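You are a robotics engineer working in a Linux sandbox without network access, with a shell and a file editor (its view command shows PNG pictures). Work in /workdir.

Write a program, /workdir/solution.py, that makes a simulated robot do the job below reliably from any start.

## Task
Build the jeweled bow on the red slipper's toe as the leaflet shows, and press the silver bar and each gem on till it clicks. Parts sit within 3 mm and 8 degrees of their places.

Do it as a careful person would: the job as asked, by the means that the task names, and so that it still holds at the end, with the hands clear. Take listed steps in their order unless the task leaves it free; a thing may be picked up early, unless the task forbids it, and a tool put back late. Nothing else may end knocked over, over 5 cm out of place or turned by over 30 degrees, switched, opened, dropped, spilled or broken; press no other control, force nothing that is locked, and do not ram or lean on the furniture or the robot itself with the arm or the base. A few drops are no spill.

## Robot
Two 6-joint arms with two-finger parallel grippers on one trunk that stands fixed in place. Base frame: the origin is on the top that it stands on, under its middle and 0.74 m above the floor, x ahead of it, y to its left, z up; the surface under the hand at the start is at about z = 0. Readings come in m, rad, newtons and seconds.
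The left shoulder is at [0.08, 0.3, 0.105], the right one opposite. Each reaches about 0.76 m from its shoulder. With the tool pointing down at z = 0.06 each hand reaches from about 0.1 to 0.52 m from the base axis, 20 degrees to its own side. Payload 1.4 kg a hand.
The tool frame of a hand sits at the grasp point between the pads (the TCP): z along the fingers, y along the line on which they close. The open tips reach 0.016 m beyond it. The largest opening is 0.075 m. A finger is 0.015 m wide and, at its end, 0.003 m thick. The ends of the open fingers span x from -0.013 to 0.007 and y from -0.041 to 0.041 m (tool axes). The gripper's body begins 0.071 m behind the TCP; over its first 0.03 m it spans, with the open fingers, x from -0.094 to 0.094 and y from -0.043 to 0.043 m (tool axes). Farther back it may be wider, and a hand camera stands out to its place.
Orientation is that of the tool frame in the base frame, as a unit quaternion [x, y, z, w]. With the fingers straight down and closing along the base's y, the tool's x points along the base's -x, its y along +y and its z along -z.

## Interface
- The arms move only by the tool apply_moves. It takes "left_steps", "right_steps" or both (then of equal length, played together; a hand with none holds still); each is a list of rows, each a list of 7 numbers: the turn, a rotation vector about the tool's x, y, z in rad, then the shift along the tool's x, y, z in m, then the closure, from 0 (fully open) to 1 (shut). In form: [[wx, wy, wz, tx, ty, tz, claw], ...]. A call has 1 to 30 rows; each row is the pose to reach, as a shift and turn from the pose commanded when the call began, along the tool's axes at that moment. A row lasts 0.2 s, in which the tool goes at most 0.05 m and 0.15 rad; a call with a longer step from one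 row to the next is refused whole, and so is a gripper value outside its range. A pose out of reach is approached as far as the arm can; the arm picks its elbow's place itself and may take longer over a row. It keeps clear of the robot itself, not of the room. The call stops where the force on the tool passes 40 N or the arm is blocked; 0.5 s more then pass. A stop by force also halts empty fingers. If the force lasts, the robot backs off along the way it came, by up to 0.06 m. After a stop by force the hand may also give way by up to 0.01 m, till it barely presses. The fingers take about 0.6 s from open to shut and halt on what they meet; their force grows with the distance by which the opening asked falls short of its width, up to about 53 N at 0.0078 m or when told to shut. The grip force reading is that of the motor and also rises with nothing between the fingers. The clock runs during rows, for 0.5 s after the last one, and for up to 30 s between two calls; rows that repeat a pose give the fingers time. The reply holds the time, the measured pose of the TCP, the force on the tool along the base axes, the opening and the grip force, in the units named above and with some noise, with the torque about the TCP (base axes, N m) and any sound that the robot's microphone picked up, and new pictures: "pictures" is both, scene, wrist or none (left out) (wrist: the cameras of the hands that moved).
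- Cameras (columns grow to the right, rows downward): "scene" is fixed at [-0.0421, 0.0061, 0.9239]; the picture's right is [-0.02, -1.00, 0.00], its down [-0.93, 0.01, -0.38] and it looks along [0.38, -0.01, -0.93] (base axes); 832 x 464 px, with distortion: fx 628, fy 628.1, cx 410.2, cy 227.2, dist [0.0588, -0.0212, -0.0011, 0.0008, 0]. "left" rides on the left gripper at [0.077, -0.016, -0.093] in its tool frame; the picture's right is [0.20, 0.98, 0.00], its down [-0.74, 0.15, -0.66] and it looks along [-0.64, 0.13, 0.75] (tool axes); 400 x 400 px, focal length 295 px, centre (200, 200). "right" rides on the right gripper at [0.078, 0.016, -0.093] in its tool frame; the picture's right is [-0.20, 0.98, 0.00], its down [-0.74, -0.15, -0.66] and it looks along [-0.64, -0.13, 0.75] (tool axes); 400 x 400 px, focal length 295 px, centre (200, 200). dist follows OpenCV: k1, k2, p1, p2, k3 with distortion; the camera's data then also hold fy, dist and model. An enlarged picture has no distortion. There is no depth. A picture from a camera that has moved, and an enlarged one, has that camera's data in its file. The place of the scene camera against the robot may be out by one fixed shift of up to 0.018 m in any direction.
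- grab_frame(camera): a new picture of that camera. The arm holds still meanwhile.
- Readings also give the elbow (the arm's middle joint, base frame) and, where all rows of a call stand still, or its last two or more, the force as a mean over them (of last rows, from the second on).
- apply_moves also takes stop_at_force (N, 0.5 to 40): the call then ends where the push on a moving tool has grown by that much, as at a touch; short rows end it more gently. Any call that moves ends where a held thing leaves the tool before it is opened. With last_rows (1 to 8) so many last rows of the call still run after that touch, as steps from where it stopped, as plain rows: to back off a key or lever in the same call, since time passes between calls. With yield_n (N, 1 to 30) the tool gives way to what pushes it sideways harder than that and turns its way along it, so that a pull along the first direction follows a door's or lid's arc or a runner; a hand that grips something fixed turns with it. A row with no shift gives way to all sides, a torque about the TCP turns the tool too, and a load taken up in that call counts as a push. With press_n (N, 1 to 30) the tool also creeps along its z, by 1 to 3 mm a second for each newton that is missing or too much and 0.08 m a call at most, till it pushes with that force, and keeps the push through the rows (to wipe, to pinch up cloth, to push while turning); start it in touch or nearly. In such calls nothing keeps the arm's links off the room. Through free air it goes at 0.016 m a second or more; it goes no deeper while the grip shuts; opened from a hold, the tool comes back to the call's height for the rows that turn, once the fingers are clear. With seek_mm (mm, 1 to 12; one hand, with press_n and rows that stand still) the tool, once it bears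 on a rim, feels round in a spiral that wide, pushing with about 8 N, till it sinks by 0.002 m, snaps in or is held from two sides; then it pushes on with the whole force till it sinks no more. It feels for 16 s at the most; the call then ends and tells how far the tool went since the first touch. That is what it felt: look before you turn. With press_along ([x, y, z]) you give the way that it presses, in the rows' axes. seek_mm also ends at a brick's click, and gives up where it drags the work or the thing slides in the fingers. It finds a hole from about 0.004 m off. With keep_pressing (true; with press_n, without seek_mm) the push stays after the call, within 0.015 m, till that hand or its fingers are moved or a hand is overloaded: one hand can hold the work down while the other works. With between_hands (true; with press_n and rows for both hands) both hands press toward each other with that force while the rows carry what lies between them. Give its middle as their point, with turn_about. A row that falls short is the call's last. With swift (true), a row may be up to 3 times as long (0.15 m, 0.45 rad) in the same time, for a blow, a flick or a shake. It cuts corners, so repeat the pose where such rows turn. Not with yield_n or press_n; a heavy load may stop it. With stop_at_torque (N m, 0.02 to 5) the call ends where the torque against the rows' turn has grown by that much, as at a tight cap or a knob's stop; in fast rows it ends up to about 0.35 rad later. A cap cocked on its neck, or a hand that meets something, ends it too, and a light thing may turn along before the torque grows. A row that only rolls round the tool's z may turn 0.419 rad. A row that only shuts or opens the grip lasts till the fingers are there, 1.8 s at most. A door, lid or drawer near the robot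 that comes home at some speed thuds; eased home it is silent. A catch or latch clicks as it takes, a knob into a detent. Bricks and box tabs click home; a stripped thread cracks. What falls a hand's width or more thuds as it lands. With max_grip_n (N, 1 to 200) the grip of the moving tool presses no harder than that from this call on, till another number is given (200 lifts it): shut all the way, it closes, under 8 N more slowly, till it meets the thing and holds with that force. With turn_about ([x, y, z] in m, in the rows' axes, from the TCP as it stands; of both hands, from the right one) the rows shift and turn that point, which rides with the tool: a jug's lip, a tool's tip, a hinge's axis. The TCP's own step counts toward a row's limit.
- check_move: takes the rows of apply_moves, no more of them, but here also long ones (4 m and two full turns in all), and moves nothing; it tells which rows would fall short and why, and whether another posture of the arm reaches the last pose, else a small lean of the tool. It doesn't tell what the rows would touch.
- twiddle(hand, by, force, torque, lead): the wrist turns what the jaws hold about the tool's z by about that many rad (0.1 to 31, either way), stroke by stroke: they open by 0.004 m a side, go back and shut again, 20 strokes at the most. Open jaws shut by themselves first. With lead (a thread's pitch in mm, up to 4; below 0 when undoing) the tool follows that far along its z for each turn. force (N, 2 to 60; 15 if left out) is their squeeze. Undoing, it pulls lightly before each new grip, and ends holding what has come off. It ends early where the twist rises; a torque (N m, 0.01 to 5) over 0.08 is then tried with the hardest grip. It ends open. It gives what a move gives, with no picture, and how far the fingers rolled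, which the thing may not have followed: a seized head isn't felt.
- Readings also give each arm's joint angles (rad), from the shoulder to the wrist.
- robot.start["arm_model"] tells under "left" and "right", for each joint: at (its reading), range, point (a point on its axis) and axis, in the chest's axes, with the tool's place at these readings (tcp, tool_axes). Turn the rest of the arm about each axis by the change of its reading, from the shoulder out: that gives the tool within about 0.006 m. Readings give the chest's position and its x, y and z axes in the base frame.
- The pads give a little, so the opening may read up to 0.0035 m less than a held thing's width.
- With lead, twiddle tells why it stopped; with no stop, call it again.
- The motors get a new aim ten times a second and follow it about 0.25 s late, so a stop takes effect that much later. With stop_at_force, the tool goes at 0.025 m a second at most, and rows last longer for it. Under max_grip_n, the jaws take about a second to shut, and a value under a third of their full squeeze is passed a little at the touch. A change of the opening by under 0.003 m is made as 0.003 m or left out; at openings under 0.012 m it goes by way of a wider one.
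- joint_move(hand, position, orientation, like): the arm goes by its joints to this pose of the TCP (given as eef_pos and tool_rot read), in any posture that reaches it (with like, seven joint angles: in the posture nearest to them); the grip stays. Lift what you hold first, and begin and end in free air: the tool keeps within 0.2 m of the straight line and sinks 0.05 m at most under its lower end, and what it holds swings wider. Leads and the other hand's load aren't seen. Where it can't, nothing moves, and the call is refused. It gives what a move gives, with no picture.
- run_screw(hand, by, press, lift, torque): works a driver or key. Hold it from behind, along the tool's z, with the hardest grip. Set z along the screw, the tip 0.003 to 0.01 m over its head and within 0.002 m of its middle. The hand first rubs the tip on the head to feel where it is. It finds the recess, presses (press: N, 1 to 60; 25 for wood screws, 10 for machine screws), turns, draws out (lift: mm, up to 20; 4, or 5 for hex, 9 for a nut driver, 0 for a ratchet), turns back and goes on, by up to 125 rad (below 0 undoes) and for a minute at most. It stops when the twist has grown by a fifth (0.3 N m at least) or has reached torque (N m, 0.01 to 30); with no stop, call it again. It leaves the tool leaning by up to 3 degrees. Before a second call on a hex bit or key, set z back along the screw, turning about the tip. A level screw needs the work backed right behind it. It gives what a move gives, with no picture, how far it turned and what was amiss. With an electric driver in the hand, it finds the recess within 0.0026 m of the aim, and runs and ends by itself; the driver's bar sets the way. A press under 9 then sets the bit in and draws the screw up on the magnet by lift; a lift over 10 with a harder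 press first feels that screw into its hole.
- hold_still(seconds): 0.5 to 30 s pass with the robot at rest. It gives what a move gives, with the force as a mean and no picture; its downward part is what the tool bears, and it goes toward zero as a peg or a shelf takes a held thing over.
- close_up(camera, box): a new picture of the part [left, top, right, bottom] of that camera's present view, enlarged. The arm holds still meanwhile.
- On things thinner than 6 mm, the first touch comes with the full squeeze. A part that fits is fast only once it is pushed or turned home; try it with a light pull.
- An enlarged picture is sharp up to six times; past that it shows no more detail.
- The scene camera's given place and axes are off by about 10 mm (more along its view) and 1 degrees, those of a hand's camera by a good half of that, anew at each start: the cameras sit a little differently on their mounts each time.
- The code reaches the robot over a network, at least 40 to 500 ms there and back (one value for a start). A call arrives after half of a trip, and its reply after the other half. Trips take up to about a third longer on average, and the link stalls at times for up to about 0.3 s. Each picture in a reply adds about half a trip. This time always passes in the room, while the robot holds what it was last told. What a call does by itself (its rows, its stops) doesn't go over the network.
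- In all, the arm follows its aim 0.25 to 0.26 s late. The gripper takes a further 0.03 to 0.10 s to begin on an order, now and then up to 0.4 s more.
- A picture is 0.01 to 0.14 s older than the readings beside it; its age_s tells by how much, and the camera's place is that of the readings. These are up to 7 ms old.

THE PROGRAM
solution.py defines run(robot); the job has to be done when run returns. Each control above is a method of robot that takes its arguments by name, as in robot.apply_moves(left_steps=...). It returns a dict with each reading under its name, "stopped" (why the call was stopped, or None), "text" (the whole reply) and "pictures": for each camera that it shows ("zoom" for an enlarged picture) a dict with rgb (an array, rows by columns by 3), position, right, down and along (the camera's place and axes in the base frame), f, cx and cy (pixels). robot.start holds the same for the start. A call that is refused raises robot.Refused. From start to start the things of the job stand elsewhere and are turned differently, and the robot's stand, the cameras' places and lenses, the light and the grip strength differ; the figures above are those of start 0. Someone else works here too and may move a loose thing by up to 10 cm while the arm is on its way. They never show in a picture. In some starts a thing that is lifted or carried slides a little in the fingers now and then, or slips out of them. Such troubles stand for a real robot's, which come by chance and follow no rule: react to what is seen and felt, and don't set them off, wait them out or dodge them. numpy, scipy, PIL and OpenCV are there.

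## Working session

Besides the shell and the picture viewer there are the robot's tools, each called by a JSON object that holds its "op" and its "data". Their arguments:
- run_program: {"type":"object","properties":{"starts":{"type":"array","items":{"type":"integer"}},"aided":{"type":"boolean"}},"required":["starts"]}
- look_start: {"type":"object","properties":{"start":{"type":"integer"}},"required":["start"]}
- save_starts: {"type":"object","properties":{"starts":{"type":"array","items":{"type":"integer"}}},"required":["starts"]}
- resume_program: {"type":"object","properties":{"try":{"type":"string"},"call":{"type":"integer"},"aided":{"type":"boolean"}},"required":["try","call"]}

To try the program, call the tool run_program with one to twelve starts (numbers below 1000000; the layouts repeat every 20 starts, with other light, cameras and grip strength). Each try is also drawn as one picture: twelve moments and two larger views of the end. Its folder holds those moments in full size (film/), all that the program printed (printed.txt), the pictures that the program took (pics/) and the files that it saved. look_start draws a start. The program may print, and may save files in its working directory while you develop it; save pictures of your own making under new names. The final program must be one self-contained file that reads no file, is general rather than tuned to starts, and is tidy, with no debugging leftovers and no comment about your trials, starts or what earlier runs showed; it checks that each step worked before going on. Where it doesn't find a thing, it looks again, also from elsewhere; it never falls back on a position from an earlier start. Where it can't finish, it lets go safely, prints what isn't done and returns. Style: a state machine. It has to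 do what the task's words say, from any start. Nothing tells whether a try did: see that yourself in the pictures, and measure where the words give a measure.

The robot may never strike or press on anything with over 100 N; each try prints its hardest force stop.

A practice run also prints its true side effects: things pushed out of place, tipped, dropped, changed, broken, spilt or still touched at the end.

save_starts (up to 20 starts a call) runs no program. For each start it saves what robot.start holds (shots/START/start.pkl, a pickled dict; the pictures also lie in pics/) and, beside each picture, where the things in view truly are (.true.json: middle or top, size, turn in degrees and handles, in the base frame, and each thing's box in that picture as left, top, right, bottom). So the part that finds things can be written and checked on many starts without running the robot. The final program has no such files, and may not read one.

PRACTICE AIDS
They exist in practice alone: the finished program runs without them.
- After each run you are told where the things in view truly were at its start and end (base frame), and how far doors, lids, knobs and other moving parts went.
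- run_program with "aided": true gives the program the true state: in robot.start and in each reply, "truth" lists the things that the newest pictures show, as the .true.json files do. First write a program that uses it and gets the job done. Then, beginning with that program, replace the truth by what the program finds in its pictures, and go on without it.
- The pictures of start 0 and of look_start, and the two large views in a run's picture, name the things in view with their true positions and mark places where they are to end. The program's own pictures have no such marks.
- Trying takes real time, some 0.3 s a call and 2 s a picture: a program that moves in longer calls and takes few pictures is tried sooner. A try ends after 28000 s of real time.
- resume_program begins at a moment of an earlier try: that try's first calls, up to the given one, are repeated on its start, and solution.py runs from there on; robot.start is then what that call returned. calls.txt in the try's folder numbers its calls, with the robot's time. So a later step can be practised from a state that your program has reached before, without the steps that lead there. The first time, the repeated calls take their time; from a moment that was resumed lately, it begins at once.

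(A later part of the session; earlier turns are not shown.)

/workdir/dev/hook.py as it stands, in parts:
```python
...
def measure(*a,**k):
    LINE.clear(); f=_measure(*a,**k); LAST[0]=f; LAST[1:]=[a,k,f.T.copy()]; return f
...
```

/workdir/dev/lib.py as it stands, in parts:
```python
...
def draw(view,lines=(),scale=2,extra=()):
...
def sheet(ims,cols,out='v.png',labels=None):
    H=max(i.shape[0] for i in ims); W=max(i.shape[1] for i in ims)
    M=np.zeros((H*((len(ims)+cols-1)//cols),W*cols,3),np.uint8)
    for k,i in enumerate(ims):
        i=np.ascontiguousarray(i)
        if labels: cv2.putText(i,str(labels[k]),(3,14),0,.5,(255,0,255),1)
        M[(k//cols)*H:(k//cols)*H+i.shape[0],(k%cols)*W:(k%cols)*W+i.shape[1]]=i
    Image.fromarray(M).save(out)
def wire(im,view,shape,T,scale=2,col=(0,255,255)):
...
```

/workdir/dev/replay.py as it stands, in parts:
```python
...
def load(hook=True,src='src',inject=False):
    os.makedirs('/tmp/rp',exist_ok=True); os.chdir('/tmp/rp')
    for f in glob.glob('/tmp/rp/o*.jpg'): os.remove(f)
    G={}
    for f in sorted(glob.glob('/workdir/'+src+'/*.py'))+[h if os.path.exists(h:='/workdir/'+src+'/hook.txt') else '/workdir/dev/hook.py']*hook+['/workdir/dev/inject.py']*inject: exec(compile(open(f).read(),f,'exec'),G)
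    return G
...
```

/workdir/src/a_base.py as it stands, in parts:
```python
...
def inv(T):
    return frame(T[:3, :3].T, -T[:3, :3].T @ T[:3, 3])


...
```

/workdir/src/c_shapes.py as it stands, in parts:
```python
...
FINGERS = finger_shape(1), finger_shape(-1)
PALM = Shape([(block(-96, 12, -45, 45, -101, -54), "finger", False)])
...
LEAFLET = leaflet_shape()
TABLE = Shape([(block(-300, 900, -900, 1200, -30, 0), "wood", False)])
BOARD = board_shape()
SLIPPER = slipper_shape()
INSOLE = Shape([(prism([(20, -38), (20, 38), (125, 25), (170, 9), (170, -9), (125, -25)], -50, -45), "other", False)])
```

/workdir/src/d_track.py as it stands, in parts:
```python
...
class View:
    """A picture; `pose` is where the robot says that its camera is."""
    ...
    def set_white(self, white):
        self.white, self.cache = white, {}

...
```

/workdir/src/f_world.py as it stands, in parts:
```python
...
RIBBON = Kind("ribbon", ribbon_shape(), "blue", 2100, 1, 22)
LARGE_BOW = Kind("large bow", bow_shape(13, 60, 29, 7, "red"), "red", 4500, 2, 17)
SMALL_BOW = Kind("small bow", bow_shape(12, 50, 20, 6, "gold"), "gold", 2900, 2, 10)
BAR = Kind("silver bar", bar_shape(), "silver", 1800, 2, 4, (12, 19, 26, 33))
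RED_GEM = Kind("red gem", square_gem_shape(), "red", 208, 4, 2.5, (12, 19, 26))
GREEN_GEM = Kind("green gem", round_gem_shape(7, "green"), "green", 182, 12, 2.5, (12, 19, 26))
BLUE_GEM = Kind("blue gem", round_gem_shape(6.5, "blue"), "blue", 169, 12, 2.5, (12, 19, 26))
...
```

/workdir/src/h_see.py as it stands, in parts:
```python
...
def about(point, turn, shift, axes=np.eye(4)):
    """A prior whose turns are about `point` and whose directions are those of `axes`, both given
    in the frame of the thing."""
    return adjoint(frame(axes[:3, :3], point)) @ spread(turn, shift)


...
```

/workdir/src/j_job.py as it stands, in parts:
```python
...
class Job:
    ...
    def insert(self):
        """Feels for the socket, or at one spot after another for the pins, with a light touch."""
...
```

View /workdir/a.png

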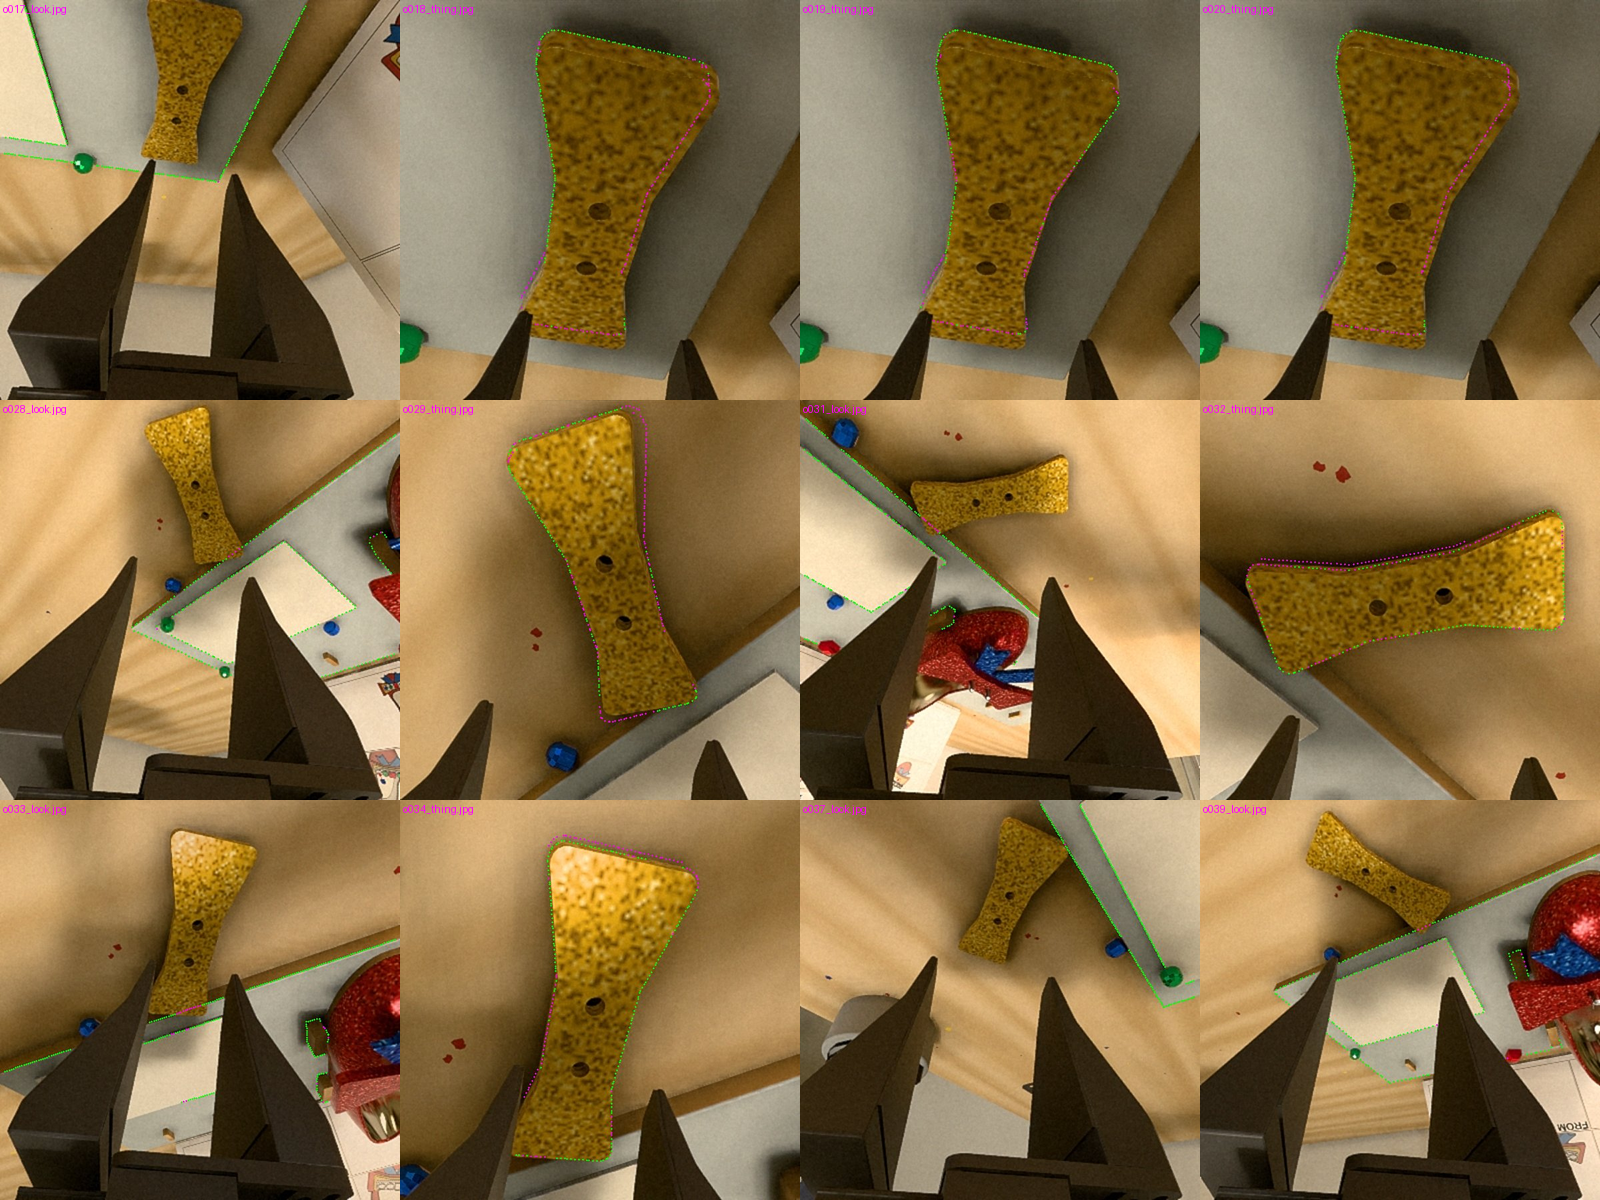

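```bash
cd /workdir && cat src/d_track.py && cat dev/t28.py && cat dev/hook.py
```

```text
# ---------------------------------------------------------------- measuring outlines

class View:
    """A picture; `pose` is where the robot says that its camera is."""

    def __init__(self, picture):
        self.rgb = np.asarray(picture["rgb"], np.float32)
        self.f = float(picture["f"])
        self.centre = np.array([picture["cx"], picture["cy"]], float) - 0.5
        self.size = np.array(self.rgb.shape[1::-1])
        axes = np.array([picture["right"], picture["down"], picture["along"]], float).T
        self.pose = frame(rot(rotvec(axes)), picture["position"])
        self.level = float(np.median(self.rgb))
        self.set_white(np.ones(3))

    def set_white(self, white):
        self.white, self.cache = white, {}

    def features(self, blur):
        """Shares of red, green and blue and the logarithm of the brightness."""
        if blur not in self.cache:
            c = cv2.GaussianBlur(self.rgb, (0, 0), blur) / self.white.astype(np.float32) + 5
            total = c.sum(2, keepdims=True)
            self.cache[blur] = np.dstack([c / total, np.log(total)])
        return self.cache[blur]

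    def project(self, X):
        return self.centre + self.f * X[..., :2] / np.maximum(X[..., 2:], 1e-6)

    def rays(self, uv):
        uv = np.asarray(uv, float)
        return np.concatenate([(uv - self.centre) / self.f, np.ones(uv.shape[:-1] + (1,))], -1)

    def holds(self, uv, border=0):
        return np.all((uv >= border) & (uv <= self.size - 1 - border), -1)


def sample(image, uv):
    uv = uv.astype(np.float32)
    return cv2.remap(image, uv[..., 0], uv[..., 1], cv2.INTER_LINEAR, borderMode=cv2.BORDER_REPLICATE)


def cast(scene, rays):
    """First hits of camera rays on a list of (shape, pose in the camera's frame)."""
    depth, paint = np.full(len(rays), np.inf), np.full(len(rays), PAINT["other"])
    for shape, T in scene:
        t, p = shape.cast(inv(T)[:3, 3], rays @ T[:3, :3])
        nearer = t < depth
        depth[nearer], paint[nearer] = t[nearer], p[nearer]
    return depth, paint


def contrast_table():
    """For each pair of paints: how the features should step, how they are weighed, and
    whether the step may go either way."""
    n = len(TINT)
    change, weight, either = np.zeros((n, n, 4)), np.zeros((n, n, 4)), np.zeros((n, n), bool)
    change[..., :3] = TINT[:, None] - TINT[None]
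    weight[np.linalg.norm(change, axis=2) > 0.08, :3] = 1

    def by_brightness(a, b, amount, tint=0.0):
        for i, j, s in ((PAINT[a], PAINT[b], 1), (PAINT[b], PAINT[a], -1)):
            change[i, j, 3], weight[i, j] = s * amount, (tint, tint, tint, 0.2)

    for name in ("board", "pad", "wood", "paper", "other", "silver"):
        by_brightness("finger", name, -0.8)
    by_brightness("pad", "board", 0.18, tint=1.0)
    by_brightness("silver", "board", 0.2)
    by_brightness("silver", "pad", 0.2)
    for name in ("board", "pad"):
        either[PAINT["silver"], PAINT[name]] = either[PAINT[name], PAINT["silver"]] = True
    for name in TINTS:
        if name != "finger":
            weight[PAINT["other"], PAINT[name]] = weight[PAINT[name], PAINT["other"]] = 0
    return change, weight, either


CHANGE, WEIGHT, EITHER = contrast_table()
TINT_GAP = np.linalg.norm(TINT[:, None] - TINT[None], axis=2)


class Outline:
    """Points on the visible outline of `parts`, (shape, pose in the frame T) each."""

    def __init__(self, view, T, parts, others, count=250, gap=3.0):
        scene = [(s, T @ P) for s, P in parts] + list(others)
        ends, out, paint, sides = [], [], [], []
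        for shape, P in parts:
            C = T @ P
            slant = np.einsum("efk,ek->ef", shape.faces, unit(inv(C)[:3, 3] - shape.ends[:, 0]))
            low, high = slant.min(1), slant.max(1)
            crease = shape.glossy & (low > 0) & (low < 0.36) & (high > 0.36)
            rim = crease | (low <= 0) & (high > 0.14 * shape.glossy)
            spans = np.take_along_axis(shape.spans, slant.argsort(1), 1)
            sides.append((spans * np.c_[low * crease, high * (high < 0.45) * shape.glossy])[rim])
            ends.append(carry(C, shape.ends[rim]))
            out.append(shape.faces[rim].sum(1) @ C[:3, :3].T)
            paint.append(shape.paint[shape.owner[rim]])
        ends, out, paint, sides = map(np.concatenate, (ends, out, paint, sides))
        uv = view.project(ends)
        length = np.linalg.norm(uv[:, 1] - uv[:, 0], axis=1)
        seen = (ends[..., 2].min(1) > 0.02) & view.holds(uv.mean(1), -length[:, None] / 2)
        run = np.r_[0, np.cumsum(length * seen)]
        spacing = max(2.0, run[-1] / (3 * count))
        at = np.arange(spacing / 2, run[-1], spacing)
        e = np.searchsorted(run, at, side="right") - 1
        X = ends[e, 0] + ((at - run[e]) / length[e])[:, None] * (ends[e, 1] - ends[e, 0])
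        along = unit(uv[e, 1] - uv[e, 0])
        n = np.c_[along[:, 1], -along[:, 0]]
        plane = np.cross(ends[e, 0], ends[e, 1])
        n *= np.sign(np.sum(plane[:, :2] * n, 1) * np.sum(plane * out[e], 1))[:, None]
        u, inner = view.project(X), paint[e]
        keep = view.holds(u, 4)
        X, u, n, inner = X[keep], u[keep], n[keep], inner[keep]
        sides = sides[e][keep] * view.f / X[:, 2:]
        beyond = u + 1.1 * sides[:, :1] * n
        depth, found = cast(scene, view.rays(np.vstack([u - gap * n, u - 0.1 * n, beyond + 0.1 * n, beyond + gap * n])))
        depth, found = depth.reshape(4, -1), found.reshape(4, -1)
        outer = found[3]
        keep = ((found[0] == inner) & (depth[1] > X[:, 2] - 0.004) & (depth[2] > X[:, 2] - 0.0005)
                & (found[2] != inner) & (TINT_GAP[found[2], outer] < 0.08) & WEIGHT[inner, outer].any(1))
        keep = np.flatnonzero(keep)
        keep = keep[np.linspace(0, len(keep) - 1, min(len(keep), count)).astype(int)]
        self.view = view
        self.X, self.u, self.n = carry(inv(T), X[keep]), u[keep], n[keep]
        self.inner, self.outer = inner[keep], outer[keep]
        self.leeway = np.where(sides[keep].max(1) > 3, 0.6 * sides[keep].max(1), np.inf)
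        self.weight = WEIGHT[self.inner, self.outer]
        self.change = CHANGE[self.inner, self.outer] * self.weight

    def jacobian(self, T):
        """The points in the picture, and how they move with a small step of the frame T."""
        C = carry(T, self.X)
        D = np.zeros((len(C), 2, 3))
        D[:, 0, 0] = D[:, 1, 1] = 1
        D[:, :, 2] = -C[:, :2] / C[:, 2:]
        D = (D * (self.view.f / C[:, 2])[:, None, None]) @ T[:3, :3]
        return self.view.project(C), np.concatenate([np.cross(self.X[:, None], D), D], 2)

    def likeness(self, jump):
        """How well steps in the features (points by trials by 4) match: about 1 if they do."""
        size = np.linalg.norm(self.change, axis=1)[:, None]
        jump = jump * self.weight[:, None] / size[..., None]
        share = np.einsum("ptk,pk->pt", jump, self.change / size)
        astray = np.sqrt(np.maximum(np.sum(jump * jump, 2) - share ** 2, 0))
        either = EITHER[self.inner, self.outer][:, None]
        return np.where(either, np.abs(share), share) - 1.2 * astray

    def snap(self, reach):
        """Finds each point's edge in the picture, within `reach` px along its normal."""
        view, w = self.view, 6
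        s = np.arange(-2 * int(reach + 1) - w - 6, 2 * int(reach + 1) + w + 7) / 2
        uv = self.u[:, None] + s[:, None] * self.n[:, None]
        total = np.cumsum(sample(view.features(0.6), uv), 1)
        jump = (total[:, w:-w - 1] - total[:, :-2 * w - 1] - total[:, 2 * w + 1:] + total[:, w + 1:-w]) / w
        where = s[w + 1:-w]
        like = self.likeness(jump) * view.holds(uv[:, w + 1:-w], 2)
        peak = np.zeros_like(like, bool)
        peak[:, 5:-5] = (like[:, 5:-5] >= like[:, 4:-6]) & (like[:, 5:-5] >= like[:, 6:-4])
        merit = np.minimum(like, 1.0) * peak * (np.abs(where) < self.leeway[:, None]) / (1 + (where / reach) ** 2)
        best, rows = merit.argmax(1), np.arange(len(merit))
        self.found = merit[rows, best] > 0.18
        a, b = TINT[self.inner], TINT[self.outer]
        swap = (np.linalg.norm(a - 1 / 3, axis=1) < np.linalg.norm(b - 1 / 3, axis=1))[:, None]
        plain = unit(np.where(swap, a, b))
        channel = (a - b) - plain * np.sum((a - b) * plain, 1, keepdims=True)
        channel = np.where(self.weight[:, 3:] > 0, np.sign(jump[rows, best, 3:]), channel)
        level = np.einsum("psk,pk->ps", sample(view.rgb, uv) / view.white, channel)
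        near = np.clip(best, 5, len(where) - 6)[:, None] + w + 1 + np.arange(-4, 5)
        slope = np.maximum(level[rows[:, None], near - 1] - level[rows[:, None], near + 1], 1e-6) ** 2
        self.edge = self.u + self.n * (np.sum(slope * s[near], 1) / slope.sum(1))[:, None]
        glare = sample(view.rgb, self.u[:, None] + np.array([[-3], [3]]) * self.n[:, None]).min(2).max(1) > 248
        self.excused = np.isfinite(self.leeway) | glare & (self.weight[:, 3] > 0) | (self.inner == PAINT["pad"])


class Fit:
    """A measured pose: the share of the outline and the number of its points that were found, and
    the information that they give on a step of the pose."""

    def __init__(self, T, share=0.0, points=0, information=np.zeros((6, 6))):
        self.T, self.share, self.points, self.information = T, share, points, information
        self.merit = share - 12 / max(points, 1)


def spread(turn, shift):
    """The prior of a pose: columns are its independent errors, from sizes in degrees and mm."""
    return np.diag(np.r_[np.broadcast_to(turn, 3) * DEG, np.broadcast_to(shift, 3) * MM])


def search(view, T, prior, parts, others):
    """The error within the prior at which the outline matches best, by shrinking random trials."""
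    rng = np.random.default_rng(0)
    z, scatter = np.zeros(prior.shape[1]), np.eye(prior.shape[1]) * 1.2
    for _ in range(7):
        P = T @ step(prior @ z)
        line = Outline(view, P, parts, others, count=140)
        if len(line.X) < 8:
            break
        J = line.jacobian(P)[1] @ prior
        size = np.sqrt(np.mean(np.sum(np.einsum("pk,pkz->pz", line.n, J @ scatter) ** 2, 1)))
        if size < 1.5:
            break
        trials = rng.standard_normal((900, len(z))) @ scatter.T
        trials[0] = 0
        uv = line.u[:, None] + np.einsum("pkz,tz->ptk", J, trials)
        blur = 1.0 if size < 6 else 2.0 if size < 14 else 3.5
        image, across = view.features(blur), line.n[:, None] * (1 + 1.4 * blur)
        like = line.likeness(sample(image, uv - across) - sample(image, uv + across))
        score = np.mean(np.clip(like, 0, 0.8) * view.holds(uv), 0) - 0.002 * np.sum((z + trials) ** 2, 1)
        best = trials[np.argsort(-score)[:25]]
        z = z + best[0]
        around = best - best[0]
        scatter = np.linalg.cholesky(0.5 * around.T @ around / len(best) + 0.03 * scatter @ scatter.T)
    return z


def measure(view, T, prior, parts, others=(), wide=True):
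    """Fits the pose T (in the camera's frame) that carries `parts` to a picture. Blur may swell or
    shrink a whole outline a little; that is fitted along and then dropped."""
    z = search(view, T, prior, parts, others) if wide else np.zeros(prior.shape[1])
    P, swell = T @ step(prior @ z), 0.0
    for reach in (7, 4, 3):
        line = Outline(view, P, parts, others)
        if not len(line.X):
            return Fit(T)
        line.snap(reach)
        for loose in (0.5 * reach, 0.3 * reach, 0.9, 0.9):
            u, J = line.jacobian(P)
            scale = MM * view.f / carry(P, line.X)[:, 2]
            J = np.c_[np.einsum("pk,pkx->px", line.n, J), np.hypot(0.25, 0.08 * scale)]
            miss, noise = np.sum(line.n * (line.edge - u), 1), np.hypot(0.4, 0.06 * scale)
            left = miss - swell * J[:, 6]
            good = line.found & (np.abs(left) < 3 * noise)
            weight = line.found / (1 + (left / (2 * noise * loose)) ** 2) ** 2 / noise ** 2
            weight *= min(1.0, 50 / max(line.found.sum(), 1))
            information, pull = np.diag([0.0] * 6 + [1]) + J.T @ (J * weight[:, None]), J.T @ (weight * miss)
            swell, share = pull[6] / information[6, 6], information[:6, 6] / information[6, 6]
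            information, pull = information[:6, :6] - np.outer(share, information[6, :6]), pull[:6] - share * pull[6]
            z = z + np.linalg.solve(prior.T @ information @ prior + np.eye(len(z)), prior.T @ pull - z)
            P = T @ step(prior @ z)
    missing = np.sum(~good * (1 - 0.75 * line.excused))
    return Fit(P, good.sum() / max(good.sum() + missing, 1), good.sum(), information)

import sys; sys.path.insert(0,'/workdir/dev')
from replay import *
G=load(); J=replay(sys.argv[1],int(sys.argv[2]),G); print('step',J.step,G['NCALL'])

# ---- dev hooks
import pickle, time, sys, traceback
from PIL import Image
np.set_printoptions(precision=2,suppress=True,linewidth=200)
LOG=[]; COUNT=[0]; OUT=open('trace.txt','w'); JOB=[None]; TRUTH={}; NCALL=[0]; NOW=[0]; NPIC=[0]
def say(*a):
    print(*a,file=OUT,flush=True)
def pose(x,y,z,yaw=0,lean=0,roll=0):
    return flat(x,y,z,yaw*DEG)@frame(DOWN)@step([roll*DEG,lean*DEG,0,0,0,0])
def vec(T):
    x=unstep(T); return np.r_[x[3:]*1e3,x[:3]/DEG]
def dv(A,B):
    return np.r_[(A[:3,3]-B[:3,3])*1e3,rotvec(A[:3,:3]@B[:3,:3].T)/DEG]
def save():
    pickle.dump(LOG,open('log.pkl','wb')); pickle.dump(MEAS,open('meas.pkl','wb')); pickle.dump(SIGHTS,open('sights.pkl','wb'))
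def overlay(fit,tag):
    ims=[]
    for l in LINE[-1:]:
        l.miss=np.sum(l.n*(l.edge-l.jacobian(LAST[3])[0]),1); l.good=l.found&(np.abs(l.miss)<1.5)
        im=cv2.resize(np.clip(l.view.rgb,0,255).astype(np.uint8),None,fx=1.5,fy=1.5,interpolation=cv2.INTER_CUBIC)
        for p,g in zip(l.edge-l.n*l.miss[:,None],l.good): cv2.circle(im,tuple(np.round((p+.5)*1.5-.5).astype(int)),1,(0,255,0) if g else (255,0,255),-1)
        ims.append(im)
    COUNT[0]+=1; keep_measure(tag)
    if not ims: ims=[np.clip(LAST[1][0].rgb,0,255).astype(np.uint8)]
    Image.fromarray(np.hstack(ims)).save('o%03d_%s.jpg'%(COUNT[0],tag),quality=85)
    return COUNT[0]
_measure=measure
LAST=[None]
LINE=[]; _snap=Outline.snap
def snap(self,r): _snap(self,r); LINE[:]=[self]
Outline.snap=snap
_read=Arm.read
def read(self,reply): _read(self,reply); self.force=np.array(reply[self.side+'_wrist_force'])
Arm.read=read
def measure(*a,**k):
    LINE.clear(); f=_measure(*a,**k); LAST[0]=f; LAST[1:]=[a,k,f.T.copy()]; return f
NAMES={id(v):k for k,v in dict(INSOLE=INSOLE,BOARD=BOARD,TABLE=TABLE,SLIPPER=SLIPPER,LEAFLET=LEAFLET,PALM=PALM,F0=FINGERS[0],F1=FINGERS[1],RIBBON=RIBBON.shape,LARGE_BOW=LARGE_BOW.shape,SMALL_BOW=SMALL_BOW.shape,BAR=BAR.shape,RED_GEM=RED_GEM.shape,GREEN_GEM=GREEN_GEM.shape,BLUE_GEM=BLUE_GEM.shape).items()}
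MEAS={}; SIGHTS=[]
def keep_measure(tag):
    a,k,out=LAST[1:]; nm=lambda L:[(NAMES[id(s)],T) for s,T in L]
    MEAS[COUNT[0]]=dict(tag=tag,views=[dict(rgb=v.rgb.astype(np.uint8),f=v.f,centre=v.centre,white=v.white) for v in a[:1]],T=a[1],prior=a[2],parts=nm(a[3]),others=nm(a[4]) if len(a)>4 else [],k=k,out=out,
        cams={x.side:x.camera() for x in JOB[0].arms},things=[(t.T,t.sure,t.seated) for t in JOB[0].world.things],plate=JOB[0].world.plate,leaflet=JOB[0].world.leaflet)
_look=Arm.look
def look(self,*a,**k):
    before=self.pose(); v=_look(self,*a,**k); f=LAST[0]; after=self.pose()
    say('   look o%03d %s %.2f %d'%(overlay(f,'look'),self.side,f.share,f.points),'moved',dv(after,before),'' if v.located else 'NOT LOCATED')
    return v
Arm.look=look
_see_thing=see_thing
_hunt_part=hunt_part; HUNT=[0]
def hunt_part(*a):
    t=time.process_time(); T=_hunt_part(*a); th=a[2]; say('   hunt',len(th.sights),'%.2f'%match(th.sights,T[None])[0],carry(T,th.shape.middle)*1e3,'z',T[:3,2],'%.1fs'%(time.process_time()-t)); return T
_hunt_bar=hunt_bar
def hunt_bar(*a):
    HUNT[0]=1; t=time.process_time(); T=_hunt_bar(*a); HUNT[0]=0; say('   hunt bar',vec(T),'%.1fs'%(time.process_time()-t)); return T
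def see_thing(arm,view,thing,*a,**k):
    f=_see_thing(arm,view,thing,*a,**k)
    if HUNT[0]: return f
    say('   thing o%03d %s %.2f %d'%(overlay(f,'thing'),thing.kind.name,f.share,f.points),'moved',dv(f.T,thing.T),'at',carry(f.T,thing.shape.middle)*1e3,'tilt %.0f yaw %.0f'%(tilt_of(f.T)/DEG,yaw_of(f.T)/DEG)); return f
_see_held=see_held
def see_held(arm,*a,**k):
    f=_see_held(arm,*a,**k); say('   held o%03d %.2f %d'%(overlay(f,'held'),f.share,f.points),'moved',dv(f.T,arm.grip),'at',f.T[:3,3]*1e3); return f
_see_stack=see_stack
def see_stack(arm,*a,**k):
    f=_see_stack(arm,*a,**k); say('   stack o%03d %.2f %d'%(overlay(f,'stack'),f.share,f.points),'plate',vec(f.T)[[0,1,5]]); return f
_gem_pose=gem_pose
def gem_pose(world,gem,sights):
    SIGHTS.append(dict(n=NCALL[0],kind=gem.kind.name,T=gem.T,sights=[(dict(f=s.view.f,centre=s.view.centre,rgb=s.view.rgb.astype(np.uint8),white=s.view.white),s.T,s.reach) for s in sights[-1:]]))
    T,miss,lead=_gem_pose(world,gem,sights); say('   gem_pose',gem.kind.name,len(sights),'mid',carry(T,gem.shape.middle)*1e3,'tilt %.0f'%(tilt_of(T)/DEG),'az %.0f'%(np.arctan2(T[1,2],T[0,2])/DEG),'miss %.2f lead %.2f'%(miss,lead)); return T,miss,lead
_plan_move=plan_move
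def plan_move(world,arms,thing,seat):
    t=time.process_time(); p=_plan_move(world,arms,thing,seat); T=thing.T@p.grasp.T
    say('   plan %s cost %.1f'%(p.arm.side,p.cost),'tool x',T[:3,0],'z',T[:3,2],'open %.0f'%(p.grasp.opening*1e3),'seat x %s'%(seat@p.turn@p.grasp.T)[:3,0] if p.rest is None else 'rest %s tilt %.0f'%(p.rest[:3,3]*1e3,tilt_of(p.rest)/DEG),'%.1fs'%(time.process_time()-t)); return p
def _wrap_move(name):
    f=getattr(Arm,name)
    def g(self,T,*a,**k):
        r=f(self,T,*a,**k); say('   %s #%d %s to'%(name,NCALL[0],self.side[0]),T[:3,3]*1e3,'off',dv(self.pose(),T),'F',self.force,'w %.1f'%(self.width*1e3),r['stopped'] or ''); return r
    setattr(Arm,name,g)
for _n in ('travel','line','settle'): _wrap_move(_n)
_play=Arm.play; PRESSING=[None]
def play(self,*a,**k):
    r=_play(self,*a,**k)
    if PRESSING[0] is not None: say('     push #%d'%NCALL[0],dv(self.pose(),PRESSING[0]),'F',self.force,'w %.1f'%(self.width*1e3),r['stopped'] or '',r.get('heard') or '')
    elif r.get('heard') or r['stopped']: say('   #%d HEARD'%NCALL[0],r.get('heard'),'STOPPED',r['stopped'],'w %.1f'%(self.width*1e3))
    return r
Arm.play=play
_press=Arm.press
def press(self,*a):
    PRESSING[0]=self.pose()
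    try: return _press(self,*a)
    finally: PRESSING[0]=None
Arm.press=press
_feel=Arm.feel
def feel(self,T,X):
    _feel(self,T,X); say('   feel #%d'%NCALL[0],dv(self.pose(),T),'F',self.force)
Arm.feel=feel
_notice=Job.notice
def notice(self,*a,**k):
    before=[t.T is None for t in self.world.things]; _notice(self,*a,**k)
    for t,b in zip(self.world.things,before):
        if b and t.T is not None: say('   noticed',t.kind.name,t.middle()*1e3)
Job.notice=notice
class Spy:
    def __init__(self,robot): self._r=robot; self.start=robot.start; self.Refused=robot.Refused
    def __getattr__(self,name):
        f=getattr(self._r,name)
        def g(**k):
            NCALL[0]+=1
            r=f(**k); e=dict(call=name,args=k,n=NCALL[0],reply={a:b for a,b in r.items() if a!='pictures'})
            J=JOB[0]; NOW[0]=r.get('t',NOW[0]); NPIC[0]+=len(r.get('pictures') or {})
            if J and J.arms: e['aim']={a.side:a.aim for a in J.arms}
            LOG.append(e)
            if r.get('pictures'): e['pictures']={c:dict(p,rgb=cv2.imencode('.png',np.asarray(p['rgb'],np.uint8)[...,::-1],[cv2.IMWRITE_PNG_COMPRESSION,1])[1].tobytes()) for c,p in r['pictures'].items()}
            if 'short' in r.get('text',''): say('   #%d SHORT'%NCALL[0],[l for l in r['text'].split('\n') if 'short' in l])
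            return r
        return g
def _wrap_state(name):
    f=getattr(Job,name)
    def g(self,*a,**k):
        if name not in('choose','advance'): say('%s step %d #%d t %.0f'%(name.upper(),self.step,NCALL[0],NOW[0]))
        try: return f(self,*a,**k)
        except Exception as e:
            say('  !!',repr(e))
            if not isinstance(e,Trouble): say(traceback.format_exc())
            raise
    g.__name__=name
    setattr(Job,name,g)
for _n in 'survey inspect choose search locate think approach pick set_down bring align insert lower press examine retry release check tamp advance recover finish'.split():
    if hasattr(Job,_n): _wrap_state(_n)
def run(robot):
    J=JOB[0]=Job(Spy(robot)); t0=time.time(); pickle.dump(dict(robot.start),open('start.pkl','wb'))
    try: J.run()
    finally:
        for t in J.world.things: say(t.kind.name,t.seated,None if t.T is None else t.middle()*1e3)
        say('END step',J.step,'calls',NCALL[0],'pics',NPIC[0],'t',NOW[0],'cpu %.0f'%time.process_time(),'real %.0f'%(time.time()-t0)); save()
_shunning=shunning
def shunning(arm,T,*a):
    P=_shunning(arm,T,*a)
    if apart(P,T)[0]>1e-5: say('   shun',dv(P,T)[:3])
    return P
```

```bash
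cd /workdir && cat dev/t41.py; ls dev; cat dev/replay.py; cat dev/lib.py | head -60; sed -n 1,110p src/c_shapes.py
```

```text
import glob,re,collections,sys,numpy as np
D=collections.defaultdict(list)
for f in sorted(sum((glob.glob('/workdir/runs/%s_*/trace.txt'%r) for r in sys.argv[1:]),[])):
    run=f.split('/')[-2].replace('_start','/'); state=None; cur={}
    def flush():
        for k,v in cur.items(): D[k].append((max(v)[0],max(v)[1],run))
        cur.clear()
    for l in open(f):
        m=re.match(r'([A-Z_]+) step (\d)',l)
        if m: flush(); state=m[1]; st=int(m[2]); name=['ribbon','large','small','bar','red','green','green','blue','blue','-'][st]; continue
        m=re.match(r'\s+(look|thing|held|stack) (o\d+) [a-z ]*([\d.]+) (\d+)',l)
        if m:
            s,n=float(m[3]),int(m[4]); v=s if m[1] in('held','look') or (m[1]=='thing' and st>3 and state!='CHECK') else s-12/max(n,1)
            cur.setdefault((state,m[1],name if m[1]!='look' else ''),[]).append((v,m[2]))
    flush()
for k in sorted(D):
    v=sorted(D[k]); print('%-26s n%4d med %.2f low:'%(' '.join(k),len(v),v[len(v)//2][0]),'  '.join('%.2f %s %s'%(a,c,b) for a,b,c in v[:3]))
bar1.py
cal.py
cal2.pkl
camposes.pkl
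colors.py
cv.py
dist.py
ed.py
exp1.py
exp2.py
exp3.py
exp4.py
exp5.py
exp6.py
exp7.py
exp_common.py
fing.pkl
fing.py
fing2.py
fing3.py
gem1.py
geo.pkl
geo.py
geo2.pkl
geo2.py
geo3.py
hook.py
inject.py
inject2.py
jl.py
lib.py
ml.py
ortho.py
r1.py
r2.py
r30.sh
replay.py
scenecal.pkl
st1.py
t10.py
t11.py
t12.py
t13.py
t14.py
t15.py
t16.py
t17.py
t18.py
t19.py
t2.py
t20.py
t21.py
t22.py
t23.py
t24.py
t25.py
t26.py
t27.py
t28.py
t29.py
t3.py
t30.py
t31.py
t32.py
t33.py
t34.py
t35.py
t36.py
t4.py
t40.py
t41.py
t5.py
t6.py
t7.py
t8.py
t9.py
tru.py
world0.py
# replay a logged run offline with the present sources:  from replay import *; J=replay(dir, upto)
import pickle,glob,json,os,sys,re
import numpy as np
from PIL import Image
class Stop(BaseException): pass
class Fake:
    class Refused(Exception): pass
    def __init__(s,d,upto):
        s.log=pickle.load(open(d+'/log.pkl','rb')); s.n=0; s.upto=upto
        st=d+'/start.pkl' if os.path.exists(d+'/start.pkl') else '/workdir/shots/%s/start.pkl'%d.split('start')[-1]
        s.start=pickle.load(open(st,'rb'))
        s.pics=[f for f in sorted(glob.glob(d+'/pics/*.png')) if not os.path.basename(f).startswith('000')]
    def __getattr__(s,name):
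        def g(**k):
            if s.n>=min(s.upto,len(s.log)): raise Stop()
            e=s.log[s.n]; s.n+=1
            if e['call']!=name: print('DIVERGED at',s.n,e['call'],name); raise Stop()
            r=dict(e['reply']); a=e['args']
            if 'pictures' in e: r['pictures']={c:dict(p,rgb=np.array(Image.open(__import__('io').BytesIO(p['rgb'])))) for c,p in e['pictures'].items()}
            elif name in('close_up','grab_frame') or a.get('pictures'):
                f=s.pics.pop(0); p=json.load(open(f[:-3]+'json')); p['rgb']=np.array(Image.open(f).convert('RGB'))
                r['pictures']={os.path.basename(f)[4:-4]:p}
            return r
        return g
def load(hook=True,src='src',inject=False):
    os.makedirs('/tmp/rp',exist_ok=True); os.chdir('/tmp/rp')
    for f in glob.glob('/tmp/rp/o*.jpg'): os.remove(f)
    G={}
    for f in sorted(glob.glob('/workdir/'+src+'/*.py'))+[h if os.path.exists(h:='/workdir/'+src+'/hook.txt') else '/workdir/dev/hook.py']*hook+['/workdir/dev/inject.py']*inject: exec(compile(open(f).read(),f,'exec'),G)
    return G
def replay(d,upto,G,stop_on_trouble=False,states=None):
    d=os.path.join('/workdir',d); r=Fake(d,upto); J=G['Job'](G['Spy'](r) if 'Spy' in G else r)
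    if 'JOB' in G: G['JOB'][0]=J
    if 'RNG' in G: G['RNG'][0]=np.random.default_rng(__import__('zlib').crc32(np.asarray(r.start['pictures']['scene']['rgb']).tobytes()))
    if stop_on_trouble:
        def rec(): raise Stop()
        J.recover=rec
    try: J.run()
    except Stop: pass
    return J
import glob,sys,json,pickle,os
for _f in sorted(glob.glob('/workdir/src/*.py')): exec(compile(open(_f).read(),_f,'exec'))
np.set_printoptions(precision=4,suppress=True,linewidth=200)
def load_start(s): return pickle.load(open(f'/workdir/shots/{s}/start.pkl','rb'))
from PIL import Image
def load_view(path):
    j=json.load(open(path.replace('.png','.json'))); j['rgb']=np.array(Image.open(path).convert('RGB')); return View(j)
def draw(view,lines=(),scale=2,extra=()):
    im=cv2.resize(np.clip(view.rgb,0,255).astype(np.uint8),None,fx=scale,fy=scale,interpolation=cv2.INTER_CUBIC)
    for l in lines:
        if l.view is not view: continue
        good=getattr(l,'good',np.ones(len(l.u),bool))
        u=l.u if not hasattr(l,'miss') else l.edge-l.n*l.miss[:,None]
        for p,g in zip(u,good): cv2.circle(im,tuple(np.round((p+.5)*scale-.5).astype(int)),1,(0,255,0) if g else (255,0,255),-1)
    for p in extra: cv2.circle(im,tuple(np.round((np.array(p)+.5)*scale-.5).astype(int)),2,(0,255,255),-1)
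    return im
def sheet(ims,cols,out='v.png',labels=None):
    H=max(i.shape[0] for i in ims); W=max(i.shape[1] for i in ims)
    M=np.zeros((H*((len(ims)+cols-1)//cols),W*cols,3),np.uint8)
    for k,i in enumerate(ims):
        i=np.ascontiguousarray(i)
        if labels: cv2.putText(i,str(labels[k]),(3,14),0,.5,(255,0,255),1)
        M[(k//cols)*H:(k//cols)*H+i.shape[0],(k%cols)*W:(k%cols)*W+i.shape[1]]=i
    Image.fromarray(M).save(out)
def wire(im,view,shape,T,scale=2,col=(0,255,255)):
    for X in shape.corners:
        h=ConvexHull(X); C=carry(T,X)
        if C[:,2].min()<0.01: continue
        uv=(view.project(C)+.5)*scale-.5; eye=inv(T)[:3,3]
        fr=h.equations[:,:3]@eye+h.equations[:,3]>0
        for i,o in enumerate(h.neighbors):
            for c,j in enumerate(o):
                if j>i and (fr[i] or fr[j]) and h.equations[i,:3]@h.equations[j,:3]<.9999:
                    a,b=uv[np.delete(h.simplices[i],c)]
                    cv2.line(im,tuple((a*16).astype(int)),tuple((b*16).astype(int)),col,1,cv2.LINE_AA,4)
    return im

# ---------------------------------------------------------------- shapes

# Shares of red, green and blue in each surface, with the board's grey as white.
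TINTS = {
    "board": (0.333, 0.333, 0.333), "pad": (0.354, 0.333, 0.313), "wood": (0.44, 0.33, 0.23),
    "silver": (0.34, 0.328, 0.332), "paper": (0.35, 0.33, 0.32), "finger": (0.34, 0.33, 0.33),
    "red": (0.69, 0.16, 0.15), "gold": (0.556, 0.403, 0.041), "blue": (0.09, 0.29, 0.62),
    "green": (0.06, 0.68, 0.26), "other": (0.333, 0.333, 0.333),
}
PAINT = {name: i for i, name in enumerate(TINTS)}
TINT = np.array(list(TINTS.values()))


class Shape:
    """Convex pieces, each given as (corners in mm, paint) or (corners, paint, False) if its
    outline is too rough to be measured. Glossy faces mirror their background when seen aslant."""

    def __init__(self, pieces, glossy=False):
        self.glossy = glossy
        planes, ends, faces, spans, owner, self.first, self.corners = [], [], [], [], [], [], []
        for k, piece in enumerate(pieces):
            X = np.asarray(piece[0], float) * MM
            hull = ConvexHull(X)
            keep = np.unique(np.round(hull.equations * [1, 1, 1, 1e3], 3), axis=0, return_index=True)[1]
            self.first.append(len(planes))
            self.corners.append(X[hull.vertices])
            planes.extend(hull.equations[keep])
            for i, others in enumerate(hull.neighbors if len(piece) == 2 else []):
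                for c, j in enumerate(others):
                    n, m = hull.equations[i, :3], hull.equations[j, :3]
                    if j > i and n @ m < 0.9999:
                        a, b = X[np.delete(hull.simplices[i], c)]
                        cuts = np.linspace(a, b, int(np.linalg.norm(b - a) / 0.012) + 2)
                        on = np.abs(X @ hull.equations[[i, j], :3].T + hull.equations[[i, j], 3]) < 1e-6
                        away = np.linalg.norm(np.cross(X - a, unit(b - a)), axis=1)
                        for pair in zip(cuts, cuts[1:]):
                            ends.append(pair)
                            spans.append((on * away[:, None]).max(0))
                            faces.append((n, m))
                            owner.append(k)
        self.planes = np.array(planes)
        self.paint = np.array([PAINT[piece[1]] for piece in pieces])
        self.ends = np.array(ends).reshape(-1, 2, 3)
        self.faces = np.array(faces).reshape(-1, 2, 3)
        self.spans = np.array(spans).reshape(-1, 2)
        self.owner = np.array(owner, int)
        self.points = np.vstack(self.corners)
        self.low, self.high = self.points.min(0), self.points.max(0)
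        self.middle = (self.low + self.high) / 2

    def cast(self, eye, rays):
        """Where each ray first meets the shape (in ray lengths) and the paint there."""
        gap = eye @ self.planes[:, :3].T + self.planes[:, 3]
        rate = rays @ self.planes[:, :3].T
        t = -gap / np.where(np.abs(rate) < 1e-12, 1e-12, rate)
        enter = np.maximum.reduceat(np.where(rate <= -1e-12, t, 0.0), self.first, axis=1)
        leave = np.minimum.reduceat(np.where(rate > -1e-12, t, np.inf), self.first, axis=1)
        enter[enter >= leave] = np.inf
        return enter.min(1), self.paint[enter.argmin(1)]

    def distance(self, X):
        """A lower bound on how far each point is from the shape; negative inside."""
        out = np.maximum(self.low - X, X - self.high).max(1)
        near = out < 0.07
        gaps = X[near] @ self.planes[:, :3].T + self.planes[:, 3]
        out[near] = np.maximum(out[near], np.maximum.reduceat(gaps, self.first, axis=1).min(1))
        return out


def prism(outline, low, high):
    return [(x, y, z) for x, y in outline for z in (low, high)]


def block(x0, x1, y0, y1, z0, z1):
    return prism([(x0, y0), (x1, y0), (x1, y1), (x0, y1)], z0, z1)


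def ring(x, y, radius, z, sides=20):
    a = np.arange(sides) * 2 * np.pi / sides
    return [(x + radius * c, y + radius * s, z) for c, s in zip(np.cos(a), np.sin(a))]


def mirrored(points):
    return [(p[0], -p[1], *p[2:]) for p in points]


def rounded(outline, radii):
    """A convex outline with its corners rounded."""
    P, out = np.array(outline, float), []
    for before, p, after, r in zip(np.roll(P, 1, 0), P, np.roll(P, -1, 0), radii):
        u, v = unit(before - p), unit(after - p)
        centre = p + unit(u + v) * r / np.sqrt((1 - u @ v) / 2)
        a, b = (p + w * ((centre - p) @ w) - centre for w in (u, v))
        out += [centre + r * unit(a + s * (b - a)) for s in np.linspace(0, 1, 5)] if r else [p]
    return out


def bow_shape(waist, length, width, thickness, paint):
    wing = prism(rounded([(waist, 17), (width, length), (-width, length), (-waist, 17)], [0, 4, 4, 0]),
                 0, thickness)
    return Shape([(block(-waist, waist, -17, 17, 0, thickness), paint), (wing, paint), (mirrored(wing), paint)],
                 glossy=True)


def ribbon_shape():
    halves = [prism(o, 0, 5) for o in ([(-4, 0), (-4, 17), (-44, 40), (-41, 27), (-12, 2)],
                                       [(-4, 0), (-4, 5), (-41, 27), (-52, 20), (-12, 0)])]
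    pieces = [block(-4, 12, -17, 17, 0, 5)] + halves + [mirrored(h) for h in halves]
    return Shape([(p, "blue") for p in pieces], glossy=True)
```

```bash
cd /workdir && cat > dev/t42.py <<'EOF'
import sys; sys.path.insert(0,'/workdir/dev')
from lib import *
M=pickle.load(open('/workdir/runs/040_start701/meas.pkl','rb'))
def mk(v):
    V=View.__new__(View); V.rgb=v['rgb'].astype(np.float32); V.f=v['f']; V.centre=v['centre']; V.size=np.array(V.rgb.shape[1::-1]); V.set_white(v['white']); return V
SH=dict(INSOLE=INSOLE,BOARD=BOARD,TABLE=TABLE,SLIPPER=SLIPPER,LEAFLET=LEAFLET,PALM=PALM,F0=FINGERS[0],F1=FINGERS[1],RIBBON=RIBBON.shape,LARGE_BOW=LARGE_BOW.shape,SMALL_BOW=SMALL_BOW.shape,BAR=BAR.shape,RED_GEM=RED_GEM.shape,GREEN_GEM=GREEN_GEM.shape,BLUE_GEM=BLUE_GEM.shape)
m=M[18]; V=mk(m['views'][0]); parts=[(SH[n],T) for n,T in m['parts']]; others=[(SH[n],T) for n,T in m['others']]
ims=[wire(draw(V),V,SMALL_BOW.shape,m['T'])]
for wide in (True,False):
    f=measure(V,m['T'],m['prior'],parts,others,wide); print(wide,f.share,f.points,(inv(m['T'])@f.T)[:3,3]*1e3)
    ims.append(wire(draw(V),V,SMALL_BOW.shape,f.T))
pr=about(SMALL_BOW.shape.middle,(0.1,0.1,2),(2,2,2))
f=measure(V,m['T'],pr,parts,others); print(f.share,f.points,(inv(m['T'])@f.T)[:3,3]*1e3)
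ims.append(wire(draw(V),V,SMALL_BOW.shape,f.T))
sheet(ims,2,'/workdir/v.png')
EOF
python3 dev/t42.py
```

```text
True 0.5241675617615468 122 [ 4.8694 -7.1486  0.0206]
False 0.01293103448275862 3 [ 1.0193  0.8416 -0.0027]
0.8589211618257261 207 [ 4.9966 -3.3406  6.7726]
```

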